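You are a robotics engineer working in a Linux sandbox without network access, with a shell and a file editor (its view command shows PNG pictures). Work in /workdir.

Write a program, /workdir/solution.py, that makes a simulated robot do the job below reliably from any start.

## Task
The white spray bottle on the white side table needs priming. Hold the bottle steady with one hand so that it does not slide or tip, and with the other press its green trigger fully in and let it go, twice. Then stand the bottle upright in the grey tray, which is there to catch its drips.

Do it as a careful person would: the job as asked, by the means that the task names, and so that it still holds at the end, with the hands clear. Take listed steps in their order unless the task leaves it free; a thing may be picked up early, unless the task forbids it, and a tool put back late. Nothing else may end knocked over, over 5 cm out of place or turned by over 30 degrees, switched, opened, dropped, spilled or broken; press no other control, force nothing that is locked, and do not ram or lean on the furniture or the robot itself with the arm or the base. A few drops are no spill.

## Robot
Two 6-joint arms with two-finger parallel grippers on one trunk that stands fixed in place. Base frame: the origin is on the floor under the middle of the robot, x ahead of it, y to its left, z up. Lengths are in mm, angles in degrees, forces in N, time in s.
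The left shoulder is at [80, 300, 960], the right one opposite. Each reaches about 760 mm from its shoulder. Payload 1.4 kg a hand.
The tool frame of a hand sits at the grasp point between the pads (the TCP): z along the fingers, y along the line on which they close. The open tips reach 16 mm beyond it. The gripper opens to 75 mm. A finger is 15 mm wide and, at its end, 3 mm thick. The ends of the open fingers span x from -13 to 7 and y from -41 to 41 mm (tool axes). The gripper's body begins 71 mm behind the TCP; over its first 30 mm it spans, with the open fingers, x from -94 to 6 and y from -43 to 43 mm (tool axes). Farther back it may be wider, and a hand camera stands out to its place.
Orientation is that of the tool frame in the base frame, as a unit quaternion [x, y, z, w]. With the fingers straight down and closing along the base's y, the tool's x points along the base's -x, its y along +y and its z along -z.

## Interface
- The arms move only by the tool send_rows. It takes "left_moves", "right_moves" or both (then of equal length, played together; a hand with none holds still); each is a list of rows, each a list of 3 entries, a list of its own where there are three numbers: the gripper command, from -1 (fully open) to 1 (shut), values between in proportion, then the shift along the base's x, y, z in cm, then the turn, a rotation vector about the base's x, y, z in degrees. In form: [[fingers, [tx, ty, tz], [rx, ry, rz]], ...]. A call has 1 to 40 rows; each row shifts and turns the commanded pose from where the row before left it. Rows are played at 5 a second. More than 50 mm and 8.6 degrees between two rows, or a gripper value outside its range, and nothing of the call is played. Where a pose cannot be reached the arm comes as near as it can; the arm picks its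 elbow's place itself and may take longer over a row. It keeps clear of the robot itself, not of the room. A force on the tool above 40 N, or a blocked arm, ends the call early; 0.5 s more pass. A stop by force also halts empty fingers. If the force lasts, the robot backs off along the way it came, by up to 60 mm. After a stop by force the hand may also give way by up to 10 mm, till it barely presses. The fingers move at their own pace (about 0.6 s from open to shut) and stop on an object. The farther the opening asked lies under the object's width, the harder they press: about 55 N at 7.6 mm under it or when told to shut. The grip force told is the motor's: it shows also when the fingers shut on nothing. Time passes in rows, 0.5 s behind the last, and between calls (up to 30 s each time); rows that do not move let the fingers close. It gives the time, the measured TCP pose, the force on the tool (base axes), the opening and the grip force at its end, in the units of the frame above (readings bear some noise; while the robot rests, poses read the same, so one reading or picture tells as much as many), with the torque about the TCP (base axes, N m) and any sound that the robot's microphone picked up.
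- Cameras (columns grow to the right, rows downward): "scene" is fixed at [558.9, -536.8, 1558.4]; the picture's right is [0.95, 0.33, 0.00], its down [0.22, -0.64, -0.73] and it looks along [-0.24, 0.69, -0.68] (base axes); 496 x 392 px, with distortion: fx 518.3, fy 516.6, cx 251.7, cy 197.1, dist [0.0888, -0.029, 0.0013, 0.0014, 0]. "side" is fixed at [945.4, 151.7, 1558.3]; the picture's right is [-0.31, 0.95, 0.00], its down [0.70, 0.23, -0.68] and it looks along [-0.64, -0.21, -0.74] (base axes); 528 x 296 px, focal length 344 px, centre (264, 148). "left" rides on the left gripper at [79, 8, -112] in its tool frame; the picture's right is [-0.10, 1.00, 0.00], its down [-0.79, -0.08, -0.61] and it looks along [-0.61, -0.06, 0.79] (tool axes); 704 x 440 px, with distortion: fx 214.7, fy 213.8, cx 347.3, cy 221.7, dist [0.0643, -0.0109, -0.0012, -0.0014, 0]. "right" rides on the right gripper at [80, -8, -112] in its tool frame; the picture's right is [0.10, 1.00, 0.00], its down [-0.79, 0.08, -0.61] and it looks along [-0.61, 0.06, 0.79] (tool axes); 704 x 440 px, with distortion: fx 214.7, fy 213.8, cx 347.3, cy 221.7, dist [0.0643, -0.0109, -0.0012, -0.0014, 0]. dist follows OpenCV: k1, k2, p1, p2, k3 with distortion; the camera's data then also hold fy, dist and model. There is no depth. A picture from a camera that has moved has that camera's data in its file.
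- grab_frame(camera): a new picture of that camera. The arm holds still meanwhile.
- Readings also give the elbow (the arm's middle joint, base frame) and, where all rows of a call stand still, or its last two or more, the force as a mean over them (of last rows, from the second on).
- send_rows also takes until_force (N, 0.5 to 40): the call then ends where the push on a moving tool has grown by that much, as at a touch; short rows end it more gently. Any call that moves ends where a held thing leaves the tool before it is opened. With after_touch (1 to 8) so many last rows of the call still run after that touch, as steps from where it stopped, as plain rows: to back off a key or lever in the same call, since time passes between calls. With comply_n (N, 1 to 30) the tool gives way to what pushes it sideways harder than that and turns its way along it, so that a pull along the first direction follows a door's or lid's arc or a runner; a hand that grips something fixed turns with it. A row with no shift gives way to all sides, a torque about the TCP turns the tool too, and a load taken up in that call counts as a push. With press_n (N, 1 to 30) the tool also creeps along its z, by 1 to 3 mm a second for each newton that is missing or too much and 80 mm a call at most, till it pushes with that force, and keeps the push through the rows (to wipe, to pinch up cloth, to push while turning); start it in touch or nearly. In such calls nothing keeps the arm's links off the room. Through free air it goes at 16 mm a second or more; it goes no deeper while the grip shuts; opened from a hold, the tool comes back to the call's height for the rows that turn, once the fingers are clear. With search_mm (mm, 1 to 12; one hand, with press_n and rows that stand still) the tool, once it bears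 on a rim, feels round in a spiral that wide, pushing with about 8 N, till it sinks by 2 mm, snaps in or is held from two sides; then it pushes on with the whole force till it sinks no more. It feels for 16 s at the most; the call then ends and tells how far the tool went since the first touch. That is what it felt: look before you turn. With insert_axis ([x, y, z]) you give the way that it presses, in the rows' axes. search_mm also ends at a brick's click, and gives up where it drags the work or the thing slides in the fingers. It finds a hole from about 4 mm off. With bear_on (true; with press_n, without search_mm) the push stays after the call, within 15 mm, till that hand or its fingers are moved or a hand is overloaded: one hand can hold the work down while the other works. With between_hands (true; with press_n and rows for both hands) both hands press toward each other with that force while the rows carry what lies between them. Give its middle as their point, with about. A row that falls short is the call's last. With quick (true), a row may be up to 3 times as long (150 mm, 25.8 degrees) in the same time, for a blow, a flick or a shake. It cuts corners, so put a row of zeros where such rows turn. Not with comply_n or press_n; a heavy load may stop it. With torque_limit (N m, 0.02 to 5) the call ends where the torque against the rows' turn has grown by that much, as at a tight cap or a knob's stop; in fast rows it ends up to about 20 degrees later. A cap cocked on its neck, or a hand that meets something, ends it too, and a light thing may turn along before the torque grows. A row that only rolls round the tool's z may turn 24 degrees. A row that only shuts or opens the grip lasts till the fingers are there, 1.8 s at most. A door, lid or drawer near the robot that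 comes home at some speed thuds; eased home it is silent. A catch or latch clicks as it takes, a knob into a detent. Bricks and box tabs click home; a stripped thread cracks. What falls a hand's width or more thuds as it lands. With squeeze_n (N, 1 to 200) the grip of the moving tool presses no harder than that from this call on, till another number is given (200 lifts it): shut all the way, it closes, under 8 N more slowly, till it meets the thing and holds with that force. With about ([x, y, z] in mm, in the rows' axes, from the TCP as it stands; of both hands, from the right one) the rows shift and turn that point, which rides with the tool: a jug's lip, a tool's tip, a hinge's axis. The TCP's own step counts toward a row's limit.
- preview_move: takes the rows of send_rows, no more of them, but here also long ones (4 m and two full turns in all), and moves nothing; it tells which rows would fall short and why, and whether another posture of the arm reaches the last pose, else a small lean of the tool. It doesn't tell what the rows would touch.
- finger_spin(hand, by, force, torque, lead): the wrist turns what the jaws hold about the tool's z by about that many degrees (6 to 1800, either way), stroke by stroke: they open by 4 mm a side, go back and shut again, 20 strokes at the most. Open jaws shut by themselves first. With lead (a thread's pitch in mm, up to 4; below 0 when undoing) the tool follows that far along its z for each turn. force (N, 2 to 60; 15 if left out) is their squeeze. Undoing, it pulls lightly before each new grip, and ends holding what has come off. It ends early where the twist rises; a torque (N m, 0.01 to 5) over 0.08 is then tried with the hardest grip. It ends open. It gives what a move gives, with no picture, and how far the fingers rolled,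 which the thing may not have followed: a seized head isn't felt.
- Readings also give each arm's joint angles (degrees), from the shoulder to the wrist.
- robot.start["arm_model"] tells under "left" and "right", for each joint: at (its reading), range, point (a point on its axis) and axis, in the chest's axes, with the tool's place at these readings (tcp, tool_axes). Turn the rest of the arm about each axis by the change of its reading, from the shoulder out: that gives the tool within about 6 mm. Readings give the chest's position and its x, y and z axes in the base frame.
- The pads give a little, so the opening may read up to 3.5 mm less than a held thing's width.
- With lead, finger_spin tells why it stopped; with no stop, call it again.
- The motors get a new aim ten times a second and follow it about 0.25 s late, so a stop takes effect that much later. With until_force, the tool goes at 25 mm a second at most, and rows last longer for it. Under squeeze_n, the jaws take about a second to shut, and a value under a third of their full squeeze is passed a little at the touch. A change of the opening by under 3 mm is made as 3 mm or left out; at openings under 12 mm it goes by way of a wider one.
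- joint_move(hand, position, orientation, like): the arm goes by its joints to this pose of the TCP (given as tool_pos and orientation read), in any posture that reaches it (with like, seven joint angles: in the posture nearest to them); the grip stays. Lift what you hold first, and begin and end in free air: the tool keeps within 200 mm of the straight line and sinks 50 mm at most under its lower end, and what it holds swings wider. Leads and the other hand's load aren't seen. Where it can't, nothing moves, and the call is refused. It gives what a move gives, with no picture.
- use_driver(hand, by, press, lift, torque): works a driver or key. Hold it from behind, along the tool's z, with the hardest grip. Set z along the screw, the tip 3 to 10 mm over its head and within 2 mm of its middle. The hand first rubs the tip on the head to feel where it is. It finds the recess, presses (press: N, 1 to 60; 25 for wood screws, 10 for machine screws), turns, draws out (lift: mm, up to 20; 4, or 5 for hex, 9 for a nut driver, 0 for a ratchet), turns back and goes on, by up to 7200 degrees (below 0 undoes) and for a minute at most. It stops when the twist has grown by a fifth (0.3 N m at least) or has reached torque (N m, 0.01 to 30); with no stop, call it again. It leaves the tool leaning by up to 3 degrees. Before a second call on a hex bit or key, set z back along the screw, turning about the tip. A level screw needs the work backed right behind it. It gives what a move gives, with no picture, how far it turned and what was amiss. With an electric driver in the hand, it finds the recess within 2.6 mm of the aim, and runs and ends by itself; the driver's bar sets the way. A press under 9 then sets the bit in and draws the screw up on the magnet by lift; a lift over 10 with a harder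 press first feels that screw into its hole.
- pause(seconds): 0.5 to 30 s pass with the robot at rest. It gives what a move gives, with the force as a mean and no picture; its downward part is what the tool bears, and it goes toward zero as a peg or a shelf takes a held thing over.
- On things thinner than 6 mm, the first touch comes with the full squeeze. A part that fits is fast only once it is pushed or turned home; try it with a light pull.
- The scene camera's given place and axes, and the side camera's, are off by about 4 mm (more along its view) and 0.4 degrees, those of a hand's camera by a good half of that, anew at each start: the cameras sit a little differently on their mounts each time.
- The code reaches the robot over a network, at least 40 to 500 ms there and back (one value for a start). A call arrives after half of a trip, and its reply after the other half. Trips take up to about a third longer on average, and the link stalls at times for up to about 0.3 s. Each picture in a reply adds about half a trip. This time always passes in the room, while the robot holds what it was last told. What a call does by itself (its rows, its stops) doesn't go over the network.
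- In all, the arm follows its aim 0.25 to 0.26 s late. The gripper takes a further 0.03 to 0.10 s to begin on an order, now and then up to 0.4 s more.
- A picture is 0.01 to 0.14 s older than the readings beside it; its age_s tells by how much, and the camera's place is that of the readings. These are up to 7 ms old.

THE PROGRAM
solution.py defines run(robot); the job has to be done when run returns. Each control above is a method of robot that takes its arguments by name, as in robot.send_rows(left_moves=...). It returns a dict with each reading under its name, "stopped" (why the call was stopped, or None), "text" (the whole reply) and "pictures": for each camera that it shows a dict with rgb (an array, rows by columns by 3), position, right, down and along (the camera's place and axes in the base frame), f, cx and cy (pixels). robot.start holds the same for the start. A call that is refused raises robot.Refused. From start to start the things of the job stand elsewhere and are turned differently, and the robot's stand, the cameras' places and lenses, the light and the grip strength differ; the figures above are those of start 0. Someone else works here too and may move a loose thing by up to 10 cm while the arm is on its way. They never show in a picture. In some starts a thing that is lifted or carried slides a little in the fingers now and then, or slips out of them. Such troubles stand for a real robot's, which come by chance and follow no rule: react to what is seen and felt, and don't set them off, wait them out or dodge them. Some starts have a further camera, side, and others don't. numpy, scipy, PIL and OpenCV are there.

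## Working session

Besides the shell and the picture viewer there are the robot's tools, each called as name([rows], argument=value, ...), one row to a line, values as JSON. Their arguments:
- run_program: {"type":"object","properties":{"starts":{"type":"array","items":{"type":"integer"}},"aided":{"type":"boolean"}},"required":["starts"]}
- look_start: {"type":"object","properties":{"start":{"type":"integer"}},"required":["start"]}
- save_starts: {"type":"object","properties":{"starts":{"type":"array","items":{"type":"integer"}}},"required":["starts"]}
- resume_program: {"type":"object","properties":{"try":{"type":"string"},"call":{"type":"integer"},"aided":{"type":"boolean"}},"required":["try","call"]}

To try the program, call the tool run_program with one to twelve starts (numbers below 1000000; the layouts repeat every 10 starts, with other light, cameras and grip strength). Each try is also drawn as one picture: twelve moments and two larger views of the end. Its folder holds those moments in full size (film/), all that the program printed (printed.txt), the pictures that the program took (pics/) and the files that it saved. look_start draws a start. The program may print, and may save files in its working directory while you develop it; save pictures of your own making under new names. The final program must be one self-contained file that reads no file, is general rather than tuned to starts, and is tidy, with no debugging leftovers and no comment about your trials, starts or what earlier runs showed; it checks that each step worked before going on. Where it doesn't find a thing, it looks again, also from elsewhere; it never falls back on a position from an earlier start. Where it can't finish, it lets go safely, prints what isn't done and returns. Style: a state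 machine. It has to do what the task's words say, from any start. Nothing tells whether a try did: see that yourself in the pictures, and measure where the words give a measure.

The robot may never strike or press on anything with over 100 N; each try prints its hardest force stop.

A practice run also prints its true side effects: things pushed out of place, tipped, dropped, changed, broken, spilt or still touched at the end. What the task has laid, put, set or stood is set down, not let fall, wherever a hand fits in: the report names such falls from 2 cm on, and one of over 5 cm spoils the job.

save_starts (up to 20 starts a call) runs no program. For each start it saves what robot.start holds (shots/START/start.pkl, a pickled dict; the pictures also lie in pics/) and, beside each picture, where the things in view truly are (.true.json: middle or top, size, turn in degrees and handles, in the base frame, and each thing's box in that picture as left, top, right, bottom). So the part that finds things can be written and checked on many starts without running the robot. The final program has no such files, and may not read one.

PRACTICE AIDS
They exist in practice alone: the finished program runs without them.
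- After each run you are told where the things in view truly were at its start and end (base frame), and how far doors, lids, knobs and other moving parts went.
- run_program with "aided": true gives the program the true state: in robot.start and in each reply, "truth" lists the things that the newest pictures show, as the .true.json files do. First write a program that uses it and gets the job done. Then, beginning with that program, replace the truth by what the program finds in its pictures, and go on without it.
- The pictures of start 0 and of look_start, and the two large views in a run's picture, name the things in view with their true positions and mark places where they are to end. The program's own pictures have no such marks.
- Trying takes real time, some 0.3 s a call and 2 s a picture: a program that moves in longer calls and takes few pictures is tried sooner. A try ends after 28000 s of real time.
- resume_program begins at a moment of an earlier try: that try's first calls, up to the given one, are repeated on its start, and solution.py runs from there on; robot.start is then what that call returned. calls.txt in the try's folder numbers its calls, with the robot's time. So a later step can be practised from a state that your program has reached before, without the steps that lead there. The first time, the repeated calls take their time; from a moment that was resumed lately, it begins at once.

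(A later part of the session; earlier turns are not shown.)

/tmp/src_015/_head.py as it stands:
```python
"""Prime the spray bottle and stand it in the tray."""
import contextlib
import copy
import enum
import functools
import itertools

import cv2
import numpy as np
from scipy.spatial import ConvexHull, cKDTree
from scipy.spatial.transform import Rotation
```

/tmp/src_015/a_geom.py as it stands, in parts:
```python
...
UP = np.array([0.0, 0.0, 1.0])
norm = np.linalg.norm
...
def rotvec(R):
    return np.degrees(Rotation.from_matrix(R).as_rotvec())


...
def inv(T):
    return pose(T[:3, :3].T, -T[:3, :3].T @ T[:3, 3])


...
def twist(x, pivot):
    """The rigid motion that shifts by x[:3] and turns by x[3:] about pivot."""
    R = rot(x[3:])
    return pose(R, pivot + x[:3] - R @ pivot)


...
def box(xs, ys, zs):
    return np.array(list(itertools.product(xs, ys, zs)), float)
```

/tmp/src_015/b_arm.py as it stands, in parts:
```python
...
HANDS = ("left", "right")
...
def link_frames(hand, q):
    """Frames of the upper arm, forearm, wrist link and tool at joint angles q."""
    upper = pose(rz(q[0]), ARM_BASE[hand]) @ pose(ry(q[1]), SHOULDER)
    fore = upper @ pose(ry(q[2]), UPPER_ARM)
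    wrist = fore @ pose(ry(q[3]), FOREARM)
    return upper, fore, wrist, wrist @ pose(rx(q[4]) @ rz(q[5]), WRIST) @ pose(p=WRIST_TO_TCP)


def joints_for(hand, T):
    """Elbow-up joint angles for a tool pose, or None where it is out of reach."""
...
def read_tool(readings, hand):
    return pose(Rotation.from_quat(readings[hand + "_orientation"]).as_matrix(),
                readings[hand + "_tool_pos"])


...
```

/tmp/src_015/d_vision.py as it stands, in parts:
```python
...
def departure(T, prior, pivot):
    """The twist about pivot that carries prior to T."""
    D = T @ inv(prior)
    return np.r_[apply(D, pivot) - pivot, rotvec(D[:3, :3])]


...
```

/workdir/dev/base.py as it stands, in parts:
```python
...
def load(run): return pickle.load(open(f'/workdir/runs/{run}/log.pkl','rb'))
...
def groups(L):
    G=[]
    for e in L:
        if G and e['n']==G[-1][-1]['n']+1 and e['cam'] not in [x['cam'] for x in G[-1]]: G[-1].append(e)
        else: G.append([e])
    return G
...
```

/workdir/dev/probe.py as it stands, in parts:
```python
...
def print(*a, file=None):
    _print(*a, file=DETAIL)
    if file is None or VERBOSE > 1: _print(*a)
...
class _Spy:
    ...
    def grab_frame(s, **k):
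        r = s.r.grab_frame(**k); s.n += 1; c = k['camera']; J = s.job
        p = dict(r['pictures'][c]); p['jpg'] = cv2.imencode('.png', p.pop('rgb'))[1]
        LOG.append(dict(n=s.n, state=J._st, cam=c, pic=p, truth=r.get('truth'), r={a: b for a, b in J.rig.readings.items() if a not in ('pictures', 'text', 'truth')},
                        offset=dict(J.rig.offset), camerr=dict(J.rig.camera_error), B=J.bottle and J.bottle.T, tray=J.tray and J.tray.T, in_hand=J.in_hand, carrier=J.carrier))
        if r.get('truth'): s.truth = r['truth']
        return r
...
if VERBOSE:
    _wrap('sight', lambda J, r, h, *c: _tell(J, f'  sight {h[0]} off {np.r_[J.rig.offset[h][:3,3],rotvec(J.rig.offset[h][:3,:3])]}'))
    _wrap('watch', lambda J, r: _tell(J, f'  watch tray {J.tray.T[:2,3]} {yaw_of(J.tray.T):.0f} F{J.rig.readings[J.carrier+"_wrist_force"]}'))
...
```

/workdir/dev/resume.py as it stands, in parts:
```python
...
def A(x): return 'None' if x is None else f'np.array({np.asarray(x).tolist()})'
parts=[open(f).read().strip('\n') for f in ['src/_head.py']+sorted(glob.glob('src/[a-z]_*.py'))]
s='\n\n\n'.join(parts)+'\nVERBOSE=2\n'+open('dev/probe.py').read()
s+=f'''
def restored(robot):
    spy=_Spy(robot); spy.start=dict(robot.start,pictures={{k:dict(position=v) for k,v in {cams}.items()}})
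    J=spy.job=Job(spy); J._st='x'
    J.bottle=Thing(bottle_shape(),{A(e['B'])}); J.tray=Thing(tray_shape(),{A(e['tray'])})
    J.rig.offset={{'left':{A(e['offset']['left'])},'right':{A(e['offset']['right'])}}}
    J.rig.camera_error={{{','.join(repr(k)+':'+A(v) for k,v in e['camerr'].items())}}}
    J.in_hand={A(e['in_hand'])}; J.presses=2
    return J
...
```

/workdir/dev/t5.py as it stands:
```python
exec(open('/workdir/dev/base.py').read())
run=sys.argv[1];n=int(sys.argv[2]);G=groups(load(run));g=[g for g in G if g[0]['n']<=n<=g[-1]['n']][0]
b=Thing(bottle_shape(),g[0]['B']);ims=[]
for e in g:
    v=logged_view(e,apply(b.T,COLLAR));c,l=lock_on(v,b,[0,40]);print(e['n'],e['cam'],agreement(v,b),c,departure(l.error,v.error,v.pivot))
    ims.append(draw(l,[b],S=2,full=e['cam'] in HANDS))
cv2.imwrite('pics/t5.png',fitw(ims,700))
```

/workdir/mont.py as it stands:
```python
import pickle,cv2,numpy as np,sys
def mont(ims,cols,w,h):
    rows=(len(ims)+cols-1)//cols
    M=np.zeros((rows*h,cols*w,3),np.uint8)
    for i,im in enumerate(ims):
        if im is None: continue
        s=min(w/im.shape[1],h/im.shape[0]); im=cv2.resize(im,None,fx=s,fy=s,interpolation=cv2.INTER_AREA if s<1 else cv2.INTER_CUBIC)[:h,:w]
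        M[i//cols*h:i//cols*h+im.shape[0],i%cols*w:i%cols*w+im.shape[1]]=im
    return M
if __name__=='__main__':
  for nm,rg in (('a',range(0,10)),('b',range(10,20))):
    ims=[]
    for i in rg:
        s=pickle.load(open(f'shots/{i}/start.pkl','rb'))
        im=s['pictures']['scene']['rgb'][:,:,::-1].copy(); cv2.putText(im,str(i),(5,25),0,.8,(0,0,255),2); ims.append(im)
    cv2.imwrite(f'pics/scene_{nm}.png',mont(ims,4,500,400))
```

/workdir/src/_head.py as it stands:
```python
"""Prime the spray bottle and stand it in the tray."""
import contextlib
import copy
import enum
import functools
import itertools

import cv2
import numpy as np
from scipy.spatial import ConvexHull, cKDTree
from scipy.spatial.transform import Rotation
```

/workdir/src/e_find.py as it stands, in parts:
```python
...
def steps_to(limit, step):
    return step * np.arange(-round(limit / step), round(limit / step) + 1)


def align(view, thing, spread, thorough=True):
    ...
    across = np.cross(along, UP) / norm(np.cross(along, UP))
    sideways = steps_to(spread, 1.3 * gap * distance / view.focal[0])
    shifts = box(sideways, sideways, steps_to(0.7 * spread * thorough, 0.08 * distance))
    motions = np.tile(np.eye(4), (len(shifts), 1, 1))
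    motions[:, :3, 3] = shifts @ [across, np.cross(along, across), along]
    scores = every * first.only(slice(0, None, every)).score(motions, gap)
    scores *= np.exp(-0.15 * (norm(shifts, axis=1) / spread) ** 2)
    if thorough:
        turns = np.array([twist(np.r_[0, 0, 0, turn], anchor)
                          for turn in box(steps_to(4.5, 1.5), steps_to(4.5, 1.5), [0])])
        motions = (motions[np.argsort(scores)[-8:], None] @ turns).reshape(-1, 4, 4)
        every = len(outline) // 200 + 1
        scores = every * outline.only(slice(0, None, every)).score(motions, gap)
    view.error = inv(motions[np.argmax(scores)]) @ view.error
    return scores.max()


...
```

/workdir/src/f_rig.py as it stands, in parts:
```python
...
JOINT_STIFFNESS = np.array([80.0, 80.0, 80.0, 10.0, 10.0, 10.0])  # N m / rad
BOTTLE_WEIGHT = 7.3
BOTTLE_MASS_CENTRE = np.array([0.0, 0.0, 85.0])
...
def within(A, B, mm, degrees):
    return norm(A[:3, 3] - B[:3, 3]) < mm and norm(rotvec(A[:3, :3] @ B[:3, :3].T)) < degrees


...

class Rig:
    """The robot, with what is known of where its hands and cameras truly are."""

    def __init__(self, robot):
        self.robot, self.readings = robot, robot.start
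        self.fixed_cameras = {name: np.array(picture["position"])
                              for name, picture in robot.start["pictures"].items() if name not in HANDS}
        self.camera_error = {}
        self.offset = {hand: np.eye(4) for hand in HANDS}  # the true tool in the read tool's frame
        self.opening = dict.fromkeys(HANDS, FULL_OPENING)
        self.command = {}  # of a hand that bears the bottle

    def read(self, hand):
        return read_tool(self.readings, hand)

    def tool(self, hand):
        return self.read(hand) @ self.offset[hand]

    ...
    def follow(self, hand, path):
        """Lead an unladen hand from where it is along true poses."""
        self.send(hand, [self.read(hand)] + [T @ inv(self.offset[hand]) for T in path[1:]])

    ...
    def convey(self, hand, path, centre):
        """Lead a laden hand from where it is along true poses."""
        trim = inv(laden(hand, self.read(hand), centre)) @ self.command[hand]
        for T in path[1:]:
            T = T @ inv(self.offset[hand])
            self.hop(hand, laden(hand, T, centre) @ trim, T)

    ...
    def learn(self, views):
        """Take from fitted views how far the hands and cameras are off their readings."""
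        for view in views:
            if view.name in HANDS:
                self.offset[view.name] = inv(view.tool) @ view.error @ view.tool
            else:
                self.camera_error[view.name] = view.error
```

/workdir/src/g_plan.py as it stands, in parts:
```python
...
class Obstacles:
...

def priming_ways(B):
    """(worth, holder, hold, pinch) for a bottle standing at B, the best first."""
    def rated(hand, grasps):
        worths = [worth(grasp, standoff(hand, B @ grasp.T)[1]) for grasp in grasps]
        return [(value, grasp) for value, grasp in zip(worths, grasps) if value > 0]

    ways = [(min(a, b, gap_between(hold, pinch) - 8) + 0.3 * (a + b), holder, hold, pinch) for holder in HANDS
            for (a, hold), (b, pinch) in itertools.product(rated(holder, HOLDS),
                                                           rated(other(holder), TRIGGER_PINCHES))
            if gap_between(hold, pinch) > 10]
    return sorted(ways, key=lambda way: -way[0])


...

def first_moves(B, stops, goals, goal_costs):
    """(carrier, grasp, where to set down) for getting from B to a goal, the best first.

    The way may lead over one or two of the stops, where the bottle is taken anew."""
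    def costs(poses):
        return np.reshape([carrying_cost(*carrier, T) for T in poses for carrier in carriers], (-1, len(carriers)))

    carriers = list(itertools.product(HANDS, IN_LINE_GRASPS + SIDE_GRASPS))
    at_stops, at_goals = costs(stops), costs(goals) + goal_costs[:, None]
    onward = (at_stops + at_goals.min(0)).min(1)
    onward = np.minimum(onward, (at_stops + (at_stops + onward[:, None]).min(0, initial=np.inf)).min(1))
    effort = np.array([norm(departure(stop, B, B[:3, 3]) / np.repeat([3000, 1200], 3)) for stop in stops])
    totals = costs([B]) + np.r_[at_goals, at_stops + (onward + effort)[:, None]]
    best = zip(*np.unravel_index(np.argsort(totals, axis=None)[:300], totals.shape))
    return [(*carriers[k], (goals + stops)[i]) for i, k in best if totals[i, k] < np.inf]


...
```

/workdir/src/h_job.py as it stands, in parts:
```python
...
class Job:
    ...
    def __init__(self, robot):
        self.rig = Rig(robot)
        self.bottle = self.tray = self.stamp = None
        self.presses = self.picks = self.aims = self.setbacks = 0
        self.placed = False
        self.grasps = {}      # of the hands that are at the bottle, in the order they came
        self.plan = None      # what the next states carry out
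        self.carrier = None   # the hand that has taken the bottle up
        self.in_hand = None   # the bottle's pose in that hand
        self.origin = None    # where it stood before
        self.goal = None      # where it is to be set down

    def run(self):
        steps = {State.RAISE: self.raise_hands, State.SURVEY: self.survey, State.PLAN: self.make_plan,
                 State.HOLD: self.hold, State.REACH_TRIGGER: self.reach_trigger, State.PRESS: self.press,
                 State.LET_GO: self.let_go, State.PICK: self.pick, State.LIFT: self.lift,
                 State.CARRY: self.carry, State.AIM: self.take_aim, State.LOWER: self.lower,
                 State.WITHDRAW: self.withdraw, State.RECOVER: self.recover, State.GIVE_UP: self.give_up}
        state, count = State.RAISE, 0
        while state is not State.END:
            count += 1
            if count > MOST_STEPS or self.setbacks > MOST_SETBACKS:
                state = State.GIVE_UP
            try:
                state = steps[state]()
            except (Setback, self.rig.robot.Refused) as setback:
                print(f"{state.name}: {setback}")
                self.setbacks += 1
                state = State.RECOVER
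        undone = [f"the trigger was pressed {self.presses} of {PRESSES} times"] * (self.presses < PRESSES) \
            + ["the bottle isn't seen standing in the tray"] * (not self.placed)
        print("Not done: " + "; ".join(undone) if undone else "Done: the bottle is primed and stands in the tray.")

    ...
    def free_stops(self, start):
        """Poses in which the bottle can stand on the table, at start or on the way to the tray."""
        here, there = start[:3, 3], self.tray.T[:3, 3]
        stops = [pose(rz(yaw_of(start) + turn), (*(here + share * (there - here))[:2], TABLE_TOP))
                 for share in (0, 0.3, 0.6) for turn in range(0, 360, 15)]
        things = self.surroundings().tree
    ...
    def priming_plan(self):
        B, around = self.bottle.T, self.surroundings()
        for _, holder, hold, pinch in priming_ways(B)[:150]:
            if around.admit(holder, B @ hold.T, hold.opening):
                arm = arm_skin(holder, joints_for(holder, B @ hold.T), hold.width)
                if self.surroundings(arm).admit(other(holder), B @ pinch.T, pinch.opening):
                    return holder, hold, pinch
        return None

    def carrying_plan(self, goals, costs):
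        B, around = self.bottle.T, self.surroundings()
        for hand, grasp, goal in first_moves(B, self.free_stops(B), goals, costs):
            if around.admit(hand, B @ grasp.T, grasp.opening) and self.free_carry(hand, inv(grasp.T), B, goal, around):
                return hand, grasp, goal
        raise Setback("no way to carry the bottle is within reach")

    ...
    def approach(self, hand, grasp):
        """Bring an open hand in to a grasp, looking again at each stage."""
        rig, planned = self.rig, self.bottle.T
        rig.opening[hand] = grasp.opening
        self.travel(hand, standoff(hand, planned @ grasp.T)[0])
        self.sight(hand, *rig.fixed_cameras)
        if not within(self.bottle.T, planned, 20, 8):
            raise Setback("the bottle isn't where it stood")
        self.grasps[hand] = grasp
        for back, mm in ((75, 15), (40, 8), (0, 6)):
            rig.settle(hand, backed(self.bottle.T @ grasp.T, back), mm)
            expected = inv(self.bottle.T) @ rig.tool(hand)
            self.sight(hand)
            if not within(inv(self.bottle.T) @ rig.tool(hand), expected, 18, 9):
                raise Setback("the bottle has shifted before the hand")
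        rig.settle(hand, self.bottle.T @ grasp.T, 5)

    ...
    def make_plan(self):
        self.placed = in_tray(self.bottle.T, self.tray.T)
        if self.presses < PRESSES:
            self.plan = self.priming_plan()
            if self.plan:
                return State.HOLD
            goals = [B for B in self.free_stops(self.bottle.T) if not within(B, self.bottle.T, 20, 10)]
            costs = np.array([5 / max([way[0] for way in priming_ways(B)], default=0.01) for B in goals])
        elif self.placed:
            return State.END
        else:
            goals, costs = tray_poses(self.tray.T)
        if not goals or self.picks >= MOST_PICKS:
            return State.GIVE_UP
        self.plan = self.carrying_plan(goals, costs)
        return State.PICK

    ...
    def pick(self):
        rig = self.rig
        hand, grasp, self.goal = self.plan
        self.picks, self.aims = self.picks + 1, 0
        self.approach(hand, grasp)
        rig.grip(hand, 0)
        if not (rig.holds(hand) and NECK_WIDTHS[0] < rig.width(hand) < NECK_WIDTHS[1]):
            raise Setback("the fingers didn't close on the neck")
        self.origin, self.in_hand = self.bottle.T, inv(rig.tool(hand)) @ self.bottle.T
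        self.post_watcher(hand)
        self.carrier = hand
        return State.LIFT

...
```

```bash
cd /workdir; cat > dev/o1.py <<'E'
exec(open('/workdir/dev/base.py').read())
for run in ['018_start0','018_start6','015_start2','015_start3']:
    G=groups(load(run));print(run);out={h:[] for h in HANDS}
    for g,nx in zip(G,G[1:]):
        if len(g)<2: continue
        for e in g:
            h=e['cam']
            if h in HANDS and not np.allclose(nx[0]['offset'][h],e['offset'][h]):
                R=read_tool(e['r'],h);q=joints_for(h,R);q2=joints_for(h,R@nx[0]['offset'][h])
                if q2 is None or (out[h] and abs(out[h][-1][1]-q).max()<12): continue
                out[h].append((e['state'],q,q2-q,e['carrier']==h,(R@nx[0]['offset'][h])[:3,3]-R[:3,3]))
    for h in HANDS:
        for s,q,d,c,p in out[h]: print('  ',h[0],s[:6].ljust(6),'L' if c else ' ',np.round(q).astype(int),d,p)
E
python dev/o1.py
```

```text
018_start0
   l survey   [ -2 -15  83  70  27  27] [ 0.4  3.1 -3.4  4.   0.5 -0.3] [-0.1  0.2 -3.1]
   l reach_   [-35  -9 148 -53  24   2] [ 1.   0.8 -0.2  3.   1.  -0.7] [  1.7   3.5 -16.5]
   l survey   [ -6 -16  84  66  25  24] [ 1.7  0.6  0.7  2.1  2.  -0.2] [ -5.3   3.1 -10.1]
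   l take_a   [-31   0  95  39  32  32] [ 0.9  0.8  0.2  2.3  0.3 -1.2] [ -3.2   7.1 -12.1]
   l survey   [ -5 -14  81  69  26  29] [ 0.6  0.   1.2  1.4  1.  -1.5] [-6.5  0.2 -9.8]
   l pick     [-79  29  59  68 -69 -59] [ 1.4  1.5 -1.5  2.4  1.6  0.9] [ 7.4  4.9 -9.2]
   l take_a L [-36  19  87   1  -7  -3] [-0.1  1.8 -0.3  2.3 -0.5 -1. ] [ -0.8  -0.1 -23.6]
   l take_a L [-12  21  86   7  37  17] [ 0.5  2.  -1.   2.8  1.  -1.1] [ -1.2   2.  -18.7]
   r survey   [-16 -21  92  67 -39 -35] [-0.6  1.6 -2.4  3.6 -2.2 -1.9] [-3.3  3.3  2.5]
   r hold     [ 25 -42 120  33  -2  -2] [-2.4  1.6 -1.   2.4 -4.7 -2.4] [-0.2 -0.3 -7.9]
   r survey   [-15 -23  94  63 -38 -31] [-0.9  2.2 -2.9  4.  -2.6 -2.6] [-2.2  2.1  2.1]
   r pick     [ 25 -38 119  39  -2  -3] [-2.6  1.7 -1.8  3.6 -4.7 -3. ] [-3.  -2.4 -5.5]
   r take_a L [ 28 -13 121   9   1   1] [-1.3  1.3 -1.1  3.8 -2.6 -1.6] [ -3.6  -4.7 -12.9]
   r take_a L [ 41  -8 116  16  37  23] [-1.2 -0.8  2.4 -0.8 -2.8 -2.5] [ -2.9  -6.2 -12.2]
   r survey   [-15 -22  92  66 -38 -30] [-2.7  1.6 -0.8  2.7 -4.7 -3.3] [-1.8 -1.4 -2.1]
   r take_a   [-33 -20  94  61 -48 -39] [-0.9  1.9 -1.4  2.  -3.2 -1.2] [1.5 1.9 0.7]
018_start6
   l survey   [ -2 -15  83  70  27  27] [-1.7 -1.6  1.1 -0.6 -3.3  1.7] [-3.2  2.2 -0.4]
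   l reach_   [-47 -17 152 -47   4  -3] [-2.3  0.2  0.8 -1.3 -4.2  3.9] [-0.9  0.4 -2.8]
   l survey   [  0 -12  81  73  31  27] [-1.8 -1.7  1.3 -0.6 -3.2  1.6] [-4.1  0.8 -0.6]
   l take_a   [-11  18  72  62  46  49] [-0.8 -2.1  4.  -3.5 -2.2  1.5] [-0.4  0.  -6.5]
   l survey   [ -2 -14  82  70  30  24] [-0.9 -1.3  1.4 -0.8 -2.2  2.6] [-1.2  2.9 -2.1]
   l pick     [-68   0 119 -12 -63 -20] [-0.9  1.  -1.9  2.3 -2.6  2.6] [-2.4  1.5  1.9]
   l take_a L [-25  36  74 -12  12  -1] [-1.1 -1.3  4.1 -2.8 -2.8  3.5] [-5.4  0.8 -8.5]
   r survey   [-16 -21  92  67 -39 -35] [ 0.3  2.  -2.2  2.4  0.3  3.3] [-0.5  2.2 -0.6]
   r hold     [ 13 -28 100  50 -24 -19] [-0.6  1.2 -1.   2.2 -0.5  2.1] [-1.9 -0.8 -5.1]
   r survey   [-16 -23  93  66 -40 -38] [-0.7  1.2 -1.   2.  -0.7  2.8] [-2.9  0.8 -2.3]
   r pick     [  6 -53 151   1 -34 -10] [-1.   1.1 -0.7  2.  -1.1  2.6] [-1.5 -0.4 -6.4]
   r lower  L [ 47  13 115 -27  49   6] [-0.6  1.8  0.7 -0.8  0.   2.5] [  3.5  -2.1 -17. ]
   r survey   [-16 -19  89  69 -40 -37] [-2.   1.2 -0.8  2.4 -2.   1.5] [-3.7 -2.3 -2.4]
015_start2
   l survey   [ -2 -15  83  69  27  27] [-1.7  1.4 -1.1  1.9 -3.3 -0.3] [-0.5  0.5 -6.3]
   l reach_   [-13  41  52  37  73  40] [-0.8  4.1 -8.6  9.5 -3.8  2.9] [ 4.8 -2.7 -8.1]
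   l survey   [ -3 -15  80  70  27  28] [-0.5  1.5 -0.3  1.4 -1.5  1.2] [ 2.5  2.4 -9.6]
   l lift     [-10  29  59  43  27  22] [-1.   2.5 -4.2  4.6 -3.5  0.6] [ 0.3  0.4 -7.8]
   l survey   [ -1 -17  86  66  30  27] [-1.3  2.3 -1.7  2.2 -2.7  0.7] [ 3.   1.2 -7.7]
   r survey   [-16 -21  92  68 -39 -36] [-0.   1.9 -0.9  2.1 -0.6  4.6] [-1.7  4.2 -5.8]
   r hold     [ 33 -16 133   3  20   4] [-1.7  2.1  1.1 -1.5 -1.3  2.2] [  3.9  -4.5 -17.3]
   r survey   [-16 -21  90  69 -40 -37] [ 0.   1.7 -0.4  1.7 -0.8  4.7] [-1.4  4.8 -7.2]
   r pick     [ 38 -22 153 -44  27  -9] [-3.1  0.6 -2.9  8.1 -4.4  3.6] [  8.   -1.9 -12.8]
   r take_a L [ 27  47  63 -24  -5  -2] [-0.8  3.  -3.6  5.4 -2.8  3.7] [  4.6   3.  -28.8]
   r survey   [-14 -23  90  64 -38 -34] [-3.5  1.2  2.2  1.4 -4.3  1.1] [ -2.4  -4.2 -16.8]
015_start3
   l survey   [ -1 -15  84  69  27  27] [ 1.4  0.7 -1.1  1.1  1.1 -2.3] [-0.4  2.7  1.8]
   l reach_   [-40 -22 155 -42  -3   4] [ 1.2 -0.3  1.3 -1.3  1.3 -3.3] [-1.2  3.2 -3.1]
   l survey   [ -3 -14  84  69  26  30] [ 0.5 -1.2  0.9  0.   0.1 -3.8] [-6.5  0.3  0.5]
   l pick     [-10 -11 147 -46  46   5] [ 0.4 -1.5  1.9 -0.7 -0.4 -3.9] [-7.6  2.6 -1.8]
   l lift   L [-25  11 121 -42  32   4] [ 0.3 -0.8  2.1 -0.6 -0.1 -3.5] [-6.7  4.3 -6.9]
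   l take_a L [-27  52  57 -19 -48   4] [-0.3 -0.6  1.3  0.7 -1.  -3.9] [-3.7 -1.7 -6.1]
   l survey   [ -2 -12  79  73  28  30] [ 1.4 -1.6  2.3 -0.8  0.9 -2.7] [-5.3  2.8 -3.5]
   r survey   [-16 -21  92  66 -39 -35] [-0.2  3.1 -4.1  6.2 -0.3 -3.2] [-4.5 -0.5 -1.7]
   r hold     [ 21  -7  88  40 -27 -17] [-1.   5.7 -8.9 11.  -0.6 -4.7] [ 3.1 -8.  -7. ]
   r survey   [-15 -25  93  62 -39 -29] [-1.6  4.5 -4.3  6.6 -2.4 -5.5] [ 0.5 -4.5 -5.3]
```

```bash
cd /workdir; cat > dev/ed.py <<'E'
def sub(f,a,b,n=1):
    s=open(f).read(); assert s.count(a)>=1,(f,a); open(f,'w').write(s.replace(a,b) if n==0 else s.replace(a,b,n))
def span(f,a,b,new):
    s=open(f).read(); i=s.index(a); j=s.index(b,i) if b else len(s); open(f,'w').write(s[:i]+new+s[j:])
E
python - <<'E'
exec(open('dev/ed.py').read())
f='src/f_rig.py'
sub(f,'''class Rig:''','''class Misreading:
    """How a tool's true pose departs from its reading: errors of the joints, and a rest in the tool's frame."""

    def __init__(self, hand):
        self.hand, self.errors, self.rest = hand, np.zeros(6), np.eye(4)

    def bent(self, T, errors):
        q = joints_for(self.hand, T)
        return T if q is None else link_frames(self.hand, q + errors)[3]

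    def true(self, read):
        return self.bent(read, self.errors) @ self.rest

    def read(self, true):
        return self.bent(true @ inv(self.rest), -self.errors)

    def learn(self, read, true):
        slopes = np.array([departure(self.bent(read, nudge), read, read[:3, 3]) / SIGHTING_DOUBT for nudge in np.eye(6)])
        miss = departure(true, read, read[:3, 3]) / SIGHTING_DOUBT
        self.errors = np.linalg.solve(slopes @ slopes.T + np.diag(JOINT_DOUBT ** -2), slopes @ miss)
        self.rest = inv(self.bent(read, self.errors)) @ true


class Rig:''')
sub(f,'BOTTLE_WEIGHT =','''JOINT_DOUBT = np.array([1.0, 1.0, 1.0, 3.0, 3.0, 3.0])
SIGHTING_DOUBT = np.array([6.0, 6.0, 6.0, 0.7, 0.7, 0.7])
BOTTLE_WEIGHT =''')
sub(f,"        self.offset = {hand: np.eye(4) for hand in HANDS}  # the true tool in the read tool's frame\n","        self.misreading = {hand: Misreading(hand) for hand in HANDS}\n")
sub(f,"return self.read(hand) @ self.offset[hand]","return self.misreading[hand].true(self.read(hand))")
sub(f,"[T @ inv(self.offset[hand]) for T in path[1:]]","[self.misreading[hand].read(T) for T in path[1:]]")
sub(f,"""        for T in path[1:]:
            T = T @ inv(self.offset[hand])
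""","""        for T in map(self.misreading[hand].read, path[1:]):
""")
sub(f,"self.offset[view.name] = inv(view.tool) @ view.error @ view.tool","self.misreading[view.name].learn(view.tool, view.error @ view.tool)")
f='src/e_find.py'
sub(f,'''        turns = np.array([twist(np.r_[0, 0, 0, turn], anchor)
                          for turn in box(steps_to(4.5, 1.5), steps_to(4.5, 1.5), [0])])''','''        turns = np.array([twist(np.r_[0, 0, 0, turn], anchor) for turn in
                          box(steps_to(9, 1.5), steps_to(6, 2), [0]) @ [np.cross(UP, across), across, UP]])''')
f='src/h_job.py'
sub(f,"        self.plan = None ","        self.failures = collections.Counter()  # of each hand with each grasp\n        self.attempt = None   # the hand and grasp being tried\n        self.plan = None ")
sub(f,"                self.setbacks += 1\n","                self.setbacks += 1\n                self.failures[self.attempt] += 1\n")
sub(f,"        rig, planned = self.rig, self.bottle.T\n","        rig, planned, self.attempt = self.rig, self.bottle.T, (hand, grasp)\n")
sub(f,"        self.carrier = hand\n","        self.carrier, self.attempt = hand, None\n")
sub(f,"priming_ways(B)[:150]","priming_ways(B, self.failures)[:150]")
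sub(f,"for way in priming_ways(B)]","for way in priming_ways(B, {})]")
sub(f,"self.free_stops(B), goals, costs)","self.free_stops(B), goals, costs, self.failures)")
f='src/g_plan.py'
sub(f,"def priming_ways(B):","def priming_ways(B, failures):")
sub(f,"return [(value, grasp) for value, grasp in zip(worths, grasps) if value > 0]","return [(value * 0.7 ** failures.get((hand, grasp), 0), grasp) for value, grasp in zip(worths, grasps) if value > 0]")
sub(f,"def first_moves(B, stops, goals, goal_costs):","def first_moves(B, stops, goals, goal_costs, failures):")
sub(f,"    totals = costs([B]) + np.r_[","    here = costs([B]) + [0.08 * failures[carrier] for carrier in carriers]\n    totals = here + np.r_[")
sub('src/_head.py','import contextlib','import collections\nimport contextlib')
f='dev/probe.py'
sub(f,"offset=dict(J.rig.offset)","offset={h: inv(J.rig.read(h)) @ J.rig.tool(h) for h in HANDS}")
sub(f,"off {np.r_[J.rig.offset[h][:3,3],rotvec(J.rig.offset[h][:3,:3])]}","dq {J.rig.misreading[h].errors} {J.rig.misreading[h].rest[:3,3]}")
f='dev/resume.py'
sub(f,"    J.rig.offset={{'left':{A(e['offset']['left'])},'right':{A(e['offset']['right'])}}}\n","    for h,O in {{'left':{A(e['offset']['left'])},'right':{A(e['offset']['right'])}}}.items(): J.rig.misreading[h].learn(J.rig.read(h),J.rig.read(h)@O)\n")
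E
cat > dev/o2.py <<'E'
exec(open('/workdir/dev/base.py').read())
# prediction error of the tool-frame and the joint-space model between successive postures
for run in ['018_start0','018_start6','015_start2','015_start3']:
    G=groups(load(run));prev={};E=[]
    for g,nx in zip(G,G[1:]):
        for e in g:
            h=e['cam']
            if h in HANDS and len(g)>1 and not np.allclose(nx[0]['offset'][h],e['offset'][h]):
                R=read_tool(e['r'],h);T=R@nx[0]['offset'][h]
                if h in prev and not within(prev[h][0],R,60,20):
                    m=Misreading(h);m.learn(*prev[h]);a=departure(m.true(R),T,T[:3,3]);b=departure(R@inv(prev[h][0])@prev[h][1],T,T[:3,3])
                    E.append([norm(a[:3]),norm(a[3:]),norm(b[:3]),norm(b[3:])]);assert within(m.read(m.true(R)),R,.01,.01)
                prev[h]=R,T
    print(run,np.mean(E,0),np.max(E,0))
E
python dev/o2.py; python dev/t5.py 018_start1 11; dev/mk.sh 1
```

```text
018_start0 [5.7 1.2 8.8 2.6] [12.1  2.5 17.3  6.4]
018_start6 [5.9 0.9 6.8 1.5] [11.3  1.3 14.4  3.7]
015_start2 [8.7 1.8 8.5 3.3] [13.8  3.4 16.4  6.5]
015_start3 [5.1 1.3 4.7 1.5] [ 8.6  2.5 10.6  3.5]
11 right [  8.8 134.5] [ 45.5 145. ] [  6.4 -13.4  12.8 -10.9  -0.5  -1.9]
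12 scene [ 88.5 106.8] [ 82.5 104. ] [-0.  -0.   0.5 -0.   0.  -0. ]
13 side [48.2 52.2] [49. 53.] [-1.8 -0.9  5.8  0.2 -0.1  0. ]
1596 solution.py
```

run_program(starts=[1,4,5,7,8,9], aided=true)

```text
start 1: the program ran to its end; ended at 1049 s after 523 calls; force stops 0; side effects: none; picture: runs/019_start1/film.png
truly, at the start (base frame, mm): spray bottle middle [396.0, -133.0, 955.0], turned 163.0 degrees; spray bottle trigger middle [432.0, -143.0, 1045.0], turned to -0.0 degrees (shut 0.0, open 20.0); housing tray top [436.0, 220.0, 823.0], turned -90.0 degrees; housing tray middle [436.0, 220.0, 834.0], turned -90.0 degrees; rubber stamp middle [586.0, 240.0, 859.0], turned -90.0 degrees; workpiece pallet middle [532.0, 590.0, 823.0], turned -90.0 degrees
truly, at the end (base frame, mm): spray bottle middle [411.0, -130.0, 955.0], turned 164.0 degrees; spray bottle trigger middle [446.0, -140.0, 1045.0], turned to -0.0 degrees (shut 0.0, open 20.0); housing tray top [436.0, 220.0, 823.0], turned -90.0 degrees; housing tray middle [436.0, 220.0, 834.0], turned -90.0 degrees; rubber stamp middle [586.0, 240.0, 859.0], turned -90.0 degrees
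truly, parts that move: spray bottle trigger turns from 0 (shut) to 20 (open) degrees: -0 at the start, -0 to 20 on the way, -0 at the end
#8 plan right az0/p30/w56 az-90/p14/w30
PRESS: the trigger didn't go fully in
#64 plan left az0/p30/w56 az90/p14/w30
PRESS: the right arm stopped (stopped in row 4 (right hand): the held thing left the tool; the commanded pose is now the measured one)
#117 plan left az0/p30/w56 az90/p20/w30
HOLD: the left hand doesn't see the bottle where it stood
#140 plan left az0/p25/w56 az90/p20/w30
HOLD: the left hand doesn't see the bottle where it stood
#159 plan left az0/p20/w56 az90/p20/w30
PRESS: the trigger didn't go fully in
#209 plan left az0/p20/w56 az90/p14/w30
PRESS: the trigger didn't go fully in
#262 plan right az0/p30/w56 az-90/p14/w30
PRESS: the trigger didn't go fully in
#313 plan right az0/p30/w56 az-90/p7/w30
#379 plan right az0/p20/w30 (array([438.8, 215.9, 823.3]), 82)
PICK: the right hand doesn't see the bottle where it stood
#403 plan right az0/p10/w30 (array([438. , 216.7, 823.3]), 89)
PICK: the right hand doesn't see the bottle where it stood
#429 plan right az0/p20/w30 (array([436.8, 217.3, 823.3]), 82)
PICK: the right hand doesn't see the bottle where it stood
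#456 plan right az0/p10/w30 (array([435.7, 218. , 823.3]), 89)
PICK: the right hand doesn't see the bottle where it stood
#484 plan right az0/p20/w30 (array([434.5, 218.5, 823.4]), 82)
PICK: the right hand doesn't see the bottle where it stood
#509 plan right az0/p10/w30 (array([433.9, 219.1, 823.4]), 89)
PICK: the bottle has shifted before the hand
Not done: the bottle isn't seen standing in the tray
cpu 239 pictures 182 setbacks 13

start 4: the program ran to its end; ended at 244 s after 203 calls; force stops 0; side effects: none; picture: runs/019_start4/film.png
truly, at the start (base frame, mm): spray bottle middle [418.0, -95.0, 955.0], turned 154.0 degrees; spray bottle trigger middle [451.0, -111.0, 1045.0], turned to -0.0 degrees (shut 0.0, open 20.0); housing tray top [585.0, 37.0, 823.0], turned 108.0 degrees; rubber stamp middle [592.0, 190.0, 859.0], turned -90.0 degrees; workpiece pallet middle [582.0, 540.0, 823.0], turned -90.0 degrees; housing tray middle [585.0, 37.0, 834.0], turned 108.0 degrees
truly, at the end (base frame, mm): spray bottle middle [581.0, 34.0, 958.0], turned 108.0 degrees; spray bottle trigger middle [593.0, -1.0, 1048.0], turned to -0.0 degrees (shut 0.0, open 20.0); housing tray top [585.0, 37.0, 823.0], turned 108.0 degrees; rubber stamp middle [592.0, 190.0, 859.0], turned -90.0 degrees
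truly, parts that move: spray bottle trigger turns from 0 (shut) to 20 (open) degrees: -0 at the start, -0 to 20 on the way, -0 at the end
#8 plan left az0/p30/w56 az100/p20/w30
#67 plan left az0/p20/w30 (array([587.9,  36.8, 822.4]), -71)
Done: the bottle is primed and stands in the tray.
cpu 81 pictures 89 setbacks 0

start 5: the program ran to its end; ended at 274 s after 156 calls; force stops 0; side effects: none; picture: runs/019_start5/film.png
truly, at the start (base frame, mm): spray bottle middle [444.0, -97.0, 955.0], turned 53.0 degrees; spray bottle trigger middle [422.0, -126.0, 1045.0], turned to -0.0 degrees (shut 0.0, open 20.0); housing tray top [601.0, -83.0, 823.0], turned 42.0 degrees; housing tray middle [601.0, -83.0, 834.0], turned 42.0 degrees; rubber stamp middle [668.0, 152.0, 859.0], turned -90.0 degrees; workpiece pallet middle [582.0, 590.0, 823.0], turned -90.0 degrees
truly, at the end (base frame, mm): spray bottle middle [601.0, -86.0, 958.0], turned 42.0 degrees; spray bottle trigger middle [574.0, -110.0, 1048.0], turned to -0.0 degrees (shut 0.0, open 20.0); housing tray top [601.0, -83.0, 823.0], turned 42.0 degrees
truly, parts that move: spray bottle trigger turns from 0 (shut) to 20 (open) degrees: -0 at the start, -0 to 20 on the way, -0 at the end
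#8 plan right az180/p30/w23 az90/p-0/w30
#64 plan right az180/p8/w30 (array([601. , -86.1, 822.4]), -137)
Done: the bottle is primed and stands in the tray.
cpu 65 pictures 65 setbacks 0

start 7: the program ran to its end; ended at 669 s after 334 calls; force stops 0; side effects: none; picture: runs/019_start7/film.png
truly, at the start (base frame, mm): spray bottle middle [358.0, -114.0, 955.0], turned 165.0 degrees; spray bottle trigger middle [394.0, -123.0, 1045.0], turned to -0.0 degrees (shut 0.0, open 20.0); housing tray top [440.0, 47.0, 823.0], turned 154.0 degrees; rubber stamp middle [583.0, 190.0, 859.0], turned -90.0 degrees; housing tray middle [440.0, 47.0, 834.0], turned 154.0 degrees; workpiece pallet middle [532.0, 540.0, 823.0], turned -90.0 degrees; cylinder housing middle [698.0, 606.0, 825.0], turned -90.0 degrees
truly, at the end (base frame, mm): spray bottle middle [360.0, -118.0, 955.0], turned 163.0 degrees; spray bottle trigger middle [395.0, -129.0, 1045.0], turned to -0.0 degrees (shut 0.0, open 20.0); housing tray top [440.0, 47.0, 823.0], turned 154.0 degrees; housing tray middle [440.0, 47.0, 834.0], turned 154.0 degrees; rubber stamp middle [583.0, 190.0, 859.0], turned -90.0 degrees
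truly, parts that move: spray bottle trigger turns from 0 (shut) to 20 (open) degrees: -0 at the start, -0 to -0 on the way, -0 at the end
#8 plan right az0/p20/w56 az-90/p14/w30
PRESS: the trigger didn't go fully in
#66 plan left az0/p30/w56 az90/p14/w30
HOLD: the left hand doesn't see the bottle where it stood
#90 plan left az0/p25/w56 az90/p14/w30
HOLD: the left hand doesn't see the bottle where it stood
#109 plan left az0/p20/w56 az90/p14/w30
HOLD: the bottle isn't held
#145 plan left az0/p15/w56 az90/p14/w30
HOLD: the left hand doesn't see the bottle where it stood
#166 plan left az0/p30/w56 az90/p14/w30
HOLD: the left hand doesn't see the bottle where it stood
#189 plan left az0/p25/w56 az90/p14/w30
HOLD: the left hand doesn't see the bottle where it stood
#208 plan left az0/p20/w56 az90/p14/w30
HOLD: the left hand doesn't see the bottle where it stood
#229 plan left az0/p15/w56 az90/p14/w30
HOLD: the left hand doesn't see the bottle where it stood
#255 plan left az0/p30/w56 az90/p14/w30
HOLD: the left hand doesn't see the bottle where it stood
#278 plan left az0/p25/w56 az90/p14/w30
HOLD: the left hand doesn't see the bottle where it stood
#297 plan left az0/p20/w56 az90/p14/w30
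HOLD: the left hand doesn't see the bottle where it stood
#318 plan left az0/p15/w56 az90/p14/w30
HOLD: the left hand doesn't see the bottle where it stood
Not done: the trigger was pressed 0 of 2 times; the bottle isn't seen standing in the tray
cpu 150 pictures 122 setbacks 13

start 8: the program ran to its end; ended at 702 s after 498 calls; force stops 0; side effects: none; picture: runs/019_start8/film.png
truly, at the start (base frame, mm): spray bottle middle [415.0, -46.0, 955.0], turned 160.0 degrees; spray bottle trigger middle [450.0, -58.0, 1045.0], turned to -0.0 degrees (shut 0.0, open 20.0); housing tray top [627.0, -29.0, 823.0], turned 59.0 degrees; rubber stamp middle [618.0, 145.0, 859.0], turned -90.0 degrees; workpiece pallet middle [532.0, 590.0, 823.0], turned -90.0 degrees; housing tray middle [627.0, -29.0, 834.0], turned 59.0 degrees
truly, at the end (base frame, mm): spray bottle middle [630.0, -24.0, 958.0], turned -120.0 degrees; spray bottle trigger middle [648.0, 7.0, 1048.0], turned to -0.0 degrees (shut 0.0, open 20.0); housing tray top [627.0, -29.0, 823.0], turned 59.0 degrees; rubber stamp middle [618.0, 145.0, 859.0], turned -90.0 degrees
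truly, parts that move: spray bottle trigger turns from 0 (shut) to 20 (open) degrees: -0 at the start, -0 to 20 on the way, -0 at the end
#8 plan left az0/p30/w56 az100/p20/w30
#71 plan left az0/p30/w30 (array([415.7, -37. , 820. ]), -7)
#137 plan right az0/p20/w30 (array([632.2, -18.4, 823. ]), 59)
PICK: the right hand doesn't see the bottle where it stood
#161 plan right az0/p10/w30 (array([633.6, -19.1, 822.9]), 59)
PICK: the right hand doesn't see the bottle where it stood
#187 plan right az0/p20/w30 (array([633.4, -18.8, 823. ]), 59)
CARRY: the way to set the bottle down isn't free
#354 plan right az0/p-0/w30 (array([630.5, -21.2, 823.7]), 59)
Done: the bottle is primed and stands in the tray.
cpu 207 pictures 218 setbacks 3

start 9: the program ran to its end; ended at 332 s after 233 calls; force stops 0; side effects: none; picture: runs/019_start9/film.png
truly, at the start (base frame, mm): spray bottle middle [476.0, -34.0, 955.0], turned 13.0 degrees; spray bottle trigger middle [440.0, -42.0, 1045.0], turned to -0.0 degrees (shut 0.0, open 20.0); housing tray top [702.0, -47.0, 823.0], turned 49.0 degrees; workpiece pallet middle [582.0, 540.0, 823.0], turned -90.0 degrees; rubber stamp middle [719.0, 190.0, 859.0], turned -90.0 degrees; housing tray middle [702.0, -47.0, 834.0], turned 49.0 degrees
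truly, at the end (base frame, mm): spray bottle middle [700.0, -49.0, 958.0], turned 50.0 degrees; spray bottle trigger middle [677.0, -77.0, 1048.0], turned to -0.0 degrees (shut 0.0, open 20.0); housing tray top [702.0, -47.0, 823.0], turned 49.0 degrees
truly, parts that move: spray bottle trigger turns from 0 (shut) to 20 (open) degrees: -0 at the start, -0 to 20 on the way, -0 at the end
#8 plan right az180/p30/w23 az90/p-0/w30
#76 plan right az180/p-0/w30 (array([702.6, -45.1, 822.8]), -131)
Done: the bottle is primed and stands in the tray.
cpu 87 pictures 112 setbacks 0
```

```bash
cd /workdir; head -20 runs/019_start1/detail.txt | cut -c1-290; echo; head -32 runs/019_start7/detail.txt | cut -c1-290
```

```text
#8 11s survey B [ 397.4 -134.   819.9] -17 t0.0 | true [ 393.8 -132.3  820. ] -17 t0
#8 plan right az0/p30/w56 az-90/p14/w30
   tray [440.6 216.9] 89 stamp [582. 224. 820.]
#13 31s   sight r dq [-1.8  0.4  1.1  1.6  1.9 -1.8] [-1.3 -4.8 19.4] B [ 395.4 -133.   819.8] -16 t0.1 | true [ 393.8 -132.3  820. ] -17 t0
#18 37s   sight r dq [-1.4  1.   1.3 -0.6  3.6 -3. ] [ 2.3 -4.5 20.7] B [ 395.3 -133.2  819.8] -16 t0.0 | true [ 393.8 -132.3  820. ] -17 t0 | r [  2.    3.6 -70.9] [-0.4 -2.  -0.5] w74.9 f0.1
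#21 40s   sight r dq [-1.4  1.1  1.1 -1.5  3.3 -3.3] [ 2.5 -3.8 19.9] B [ 395.3 -133.3  819.8] -16 t0.0 | true [ 393.8 -132.3  820. ] -17 t0 | r [ -0.9   5.4 -40.7] [-0.7 -0.   0.6] w74.9 f0.0
#24 44s   sight r dq [-1.7  1.1  0.6 -3.   2.4 -4.7] [ 0.6 -3.5 22.3] B [ 395.  -133.5  819.8] -16 t0.0 | true [ 393.8 -132.3  820. ] -17 t0 | r [-5.7  7.1  4.6] [-0.9 -0.1  0.2] w74.9 f0.0
#27 50s hold B [ 395.  -133.5  819.8] -16 t0.0 | true [ 393.8 -133.4  820. ] -14 t0 | r [ 1.9  2.5 -0.4] [-0.5  0.1  0.2] w54.1 f53.5
#31 57s   sight l dq [ 0.2 -0.6 -0.3 -0.1  0.1 -0.2] [-1.9 -1.3 -0.6] B [ 394.2 -134.9  819.7] -14 t0.1 | true [ 392.8 -133.4  820. ] -14 t0 | r [ 1.7  5.  -0.2] [1.9 0.1 1.5] w54.1 f52.9
#34 62s   sight l dq [ 0.4 -0.2  0.  -0.7  1.4 -0.5] [ 0.9 -2.7 -0.6] B [ 394.3 -134.9  819.7] -14 t0.1 | true [ 392.8 -133.4  820. ] -14 t0 | r [ 1.8  4.9 -0.2] [1.9 0.2 1.5] w54.1 f53.0 | l [  4.6  -2.  -73.9] [ 0.8 -1.4 -0.6] w74.9 f0.1
#38 66s   sight l dq [ 0.4 -0.3  0.1 -1.   0.9 -0.8] [ 1.3 -4.2 -1. ] B [ 394.3 -135.   819.7] -14 t0.1 | true [ 392.8 -133.4  820. ] -14 t0 | r [ 1.8  4.9 -0.3] [1.8 0.2 1.5] w54.1 f52.8 | l [  0.7   0.7 -39.5] [-0.7  0.4 -0.1] w74.9 f0.1
#42 71s   sight l dq [ 0.6 -0.   0.2 -1.7  2.5 -0.8] [ 2.8 -2.7 -2. ] B [ 394.3 -135.   819.7] -14 t0.1 | true [ 392.8 -134.4  820. ] -14 t0 | r [ 1.6  4.9 -0.4] [2.1 0.1 2. ] w54.1 f52.6 | l [ 1.1  1.6 -2.5] [ 1.3 -1.2  0.2] w74.9 f0.0
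#46 76s reach_trigger B [ 394.3 -135.   819.7] -14 t0.1 | true [ 391.8 -135.4  820. ] -15 t1 | r [ 1.5  4.7 -0.4] [ 2.1 -0.   2.4] w54.1 f52.6 | l [4.9 0.8 0.2] [-0.5  0.6 -0.5] w74.9 f0.1
   angle 0.0
PRESS: the trigger didn't go fully in
#49 82s recover B [ 394.3 -135.   819.7] -14 t0.1 | true [ 396.8 -142.2  821. ] -20 t2 | r [-0.1  3.5  0.1] [ 2.5 -0.3  2.5] w53.1 f46.9 | l [ 3.6 -6.7  2.8] [ 1.3  0.2 -1.2] w30.1 f53.1
#60 114s withdraw B [ 394.3 -135.   819.7] -14 t0.1 | true [ 394.8 -138.3  820. ] -19 t0
#64 114s survey B [ 396.1 -139.7  819.5] -19 t0.0 | true [ 394.8 -138.3  820. ] -19 t0
#64 plan left az0/p30/w56 az90/p14/w30
   tray [439.4 217.9] 89 stamp [598. 232. 820.]

#8 11s survey B [ 357.9 -113.2  819.6] -15 t0.0 | true [ 355.8 -113.4  820. ] -15 t0
#8 plan right az0/p20/w56 az-90/p14/w30
   tray [441.3  47.1] 154 stamp [582. 192. 820.]
#13 36s   sight r dq [-0.3  0.5  0.8  0.8  1.2 -0.2] [ 5.1 -2.   4.1] B [ 357.6 -112.9  819.6] -15 t0.0 | true [ 355.8 -113.4  820. ] -15 t0
#16 40s   sight r dq [-0.3  0.5  0.8 -0.1  1.7 -1.1] [ 3.4 -2.3  8.7] B [ 357.4 -112.9  819.6] -15 t0.0 | true [ 355.8 -113.4  820. ] -15 t0 | r [ -3.1   1.3 -69. ] [-0.5 -0.6 -0.3] w75.1 f0.1
#21 45s   sight r dq [-0.2  0.6  0.7 -0.5  2.1 -1.5] [ 3.6 -1.9  9. ] B [ 357.4 -112.9  819.6] -15 t0.0 | true [ 355.8 -113.4  820. ] -15 t0 | r [ -0.8   1.8 -40.4] [-0.2 -0.3  0. ] w75.1 f0.0
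#24 48s   sight r dq [ 0.2  0.4  0.6 -2.1  2.1 -2.8] [ 4.4 -4.1  8.7] B [ 357.4 -113.1  819.6] -15 t0.0 | true [ 355.8 -113.4  820. ] -15 t0 | r [-0.6  3.1 -1.6] [-1.2 -1.  -0. ] w75.1 f0.1
#27 52s hold B [ 357.4 -113.1  819.6] -15 t0.0 | true [ 356.8 -112.4  820. ] -15 t0 | r [-0.8  0.8  0.1] [-0.  -0.1  0.2] w55.1 f60.2
#31 58s   sight l dq [-0.5 -0.7 -0.1 -0.6 -1.1  2.6] [-0.4 -5.3  1.2] B [ 358.6 -111.9  819.6] -15 t0.0 | true [ 356.8 -112.4  820. ] -15 t0 | r [-0.5 -0.6 -0.6] [-0.  -0.1  0.2] w55.1 f59.5
#34 62s   sight l dq [-0.4 -0.7  0.  -1.  -0.3  2.4] [ 0.1 -7.   1.2] B [ 358.7 -111.9  819.6] -15 t0.0 | true [ 356.8 -112.4  820. ] -15 t0 | r [-0.5 -0.5 -0.8] [-0.  -0.1  0.2] w55.1 f60.2 | l [  0.5  -2.5 -74.4] [ 0.1 -0.8 -0.3] w75.1 f0.0
#39 67s   sight l dq [-0.5 -0.8  0.1 -1.5 -0.3  1.8] [ 0.8 -8.6  1.8] B [ 358.7 -111.9  819.6] -15 t0.0 | true [ 356.8 -112.4  820. ] -15 t0 | r [-0.5 -0.6 -0.8] [-0.1 -0.1  0.2] w55.1 f60.1 | l [  2.5  -0.9 -38. ] [-0.3 -0.1 -0.4] w75.1 f0.0
#44 73s   sight l dq [-0.  -0.5  0.3 -2.6  1.4  1.6] [ 3.  -8.4 -0.3] B [ 358.7 -112.   819.6] -15 t0.0 | true [ 356.8 -114.4  820. ] -16 t1 | r [-0.7 -0.9 -0. ] [ 0.3 -0.   1.1] w55.1 f59.6 | l [ 0.1  1.7 -5.1] [ 0.8 -1.6  0.4] w75.1 f0.1
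#48 77s reach_trigger B [ 358.7 -112.   819.6] -15 t0.0 | true [ 356.8 -116.4  820. ] -16 t1 | r [-0.9 -1.6  0.1] [ 0.7 -0.3  2. ] w55.1 f59.6 | l [ 3.8  2.3 -0.5] [-0.6  0.7 -0.3] w74.7 f0.1
   angle None
PRESS: the trigger didn't go fully in
#51 82s recover B [ 358.7 -112.   819.6] -15 t0.0 | true [ 360.8 -122.3  821. ] -18 t2 | r [-2.3 -4.5  2.9] [ 1.4 -0.5  2.1] w55.1 f60.2 | l [ 4.  -7.9  6.7] [ 1.4  0.7 -1.4] w31.4 f59.3
#62 114s withdraw B [ 358.7 -112.   819.6] -15 t0.0 | true [ 357.8 -118.3  820. ] -17 t0
#66 114s survey B [ 361.1 -117.8  819.6] -17 t0.0 | true [ 357.8 -118.3  820. ] -17 t0
#66 plan left az0/p30/w56 az90/p14/w30
   tray [443.1  47.3] 154 stamp [590. 192. 820.]
#71 131s   sight l dq [-1.3 -0.4 -0.4 -1.1 -0.5 -1.4] [ 2.3 -3.9 -7.4] B [ 362.  -117.5  819.6] -17 t0.0 | true [ 357.8 -118.3  820. ] -17 t0
#75 137s   sight l dq [-1.5 -1.  -0.1  0.8  0.7 -2.6] [  1.3  -2.  -11.8] B [ 362.3 -117.7  819.6] -17 t0.0 | true [ 357.8 -118.3  820. ] -17 t0 | l [  6.    3.  -82.6] [0.6 1.8 0.3] w74.7 f0.1
#78 140s   sight l dq [-1.1 -0.7 -0.1  0.7  0.4 -2.6] [ 0.2 -1.9 -8.6] B [ 362.1 -117.8  819.6] -17 t0.0 | true [ 357.8 -118.3  820. ] -17 t0 | l [ -0.6   4.  -33.4] [-0.7  0.1 -0.2] w74.7 f0.0
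HOLD: the left hand doesn't see the bottle where it stood
#81 145s recover B [ 362.1 -117.8  819.6] -17 t0.0 | true [ 357.8 -118.3  820. ] -17 t0 | l [-0.2 -0.6 -1. ] [-0.1 -0.2  0.1] w74.7 f0.2
#86 162s withdraw B [ 362.1 -117.8  819.6] -17 t0.0 | true [ 357.8 -118.3  820. ] -17 t0
#90 162s survey B [ 361.5 -117.8  819.9] -17 t0.0 | true [ 357.8 -118.3  820. ] -17 t0
#90 plan left az0/p25/w56 az90/p14/w30
   tray [443.8  46.6] 154 stamp [598. 184. 820.]
#95 181s   sight l dq [-1.1 -0.6 -0.7  0.1  0.2 -2. ] [-1.2 -5.4 -9.6] B [ 362.3 -117.5  819.9] -17 t0.0 | true [ 357.8 -118.3  820. ] -17 t0
HOLD: the left hand doesn't see the bottle where it stood
#99 188s recover B [ 362.3 -117.5  819.9] -17 t0.0 | true [ 357.8 -118.3  820. ] -17 t0 | l [  1.3  -0.  -75.4] [ 0.1 -0.3 -0.3] w74.7 f0.0
```

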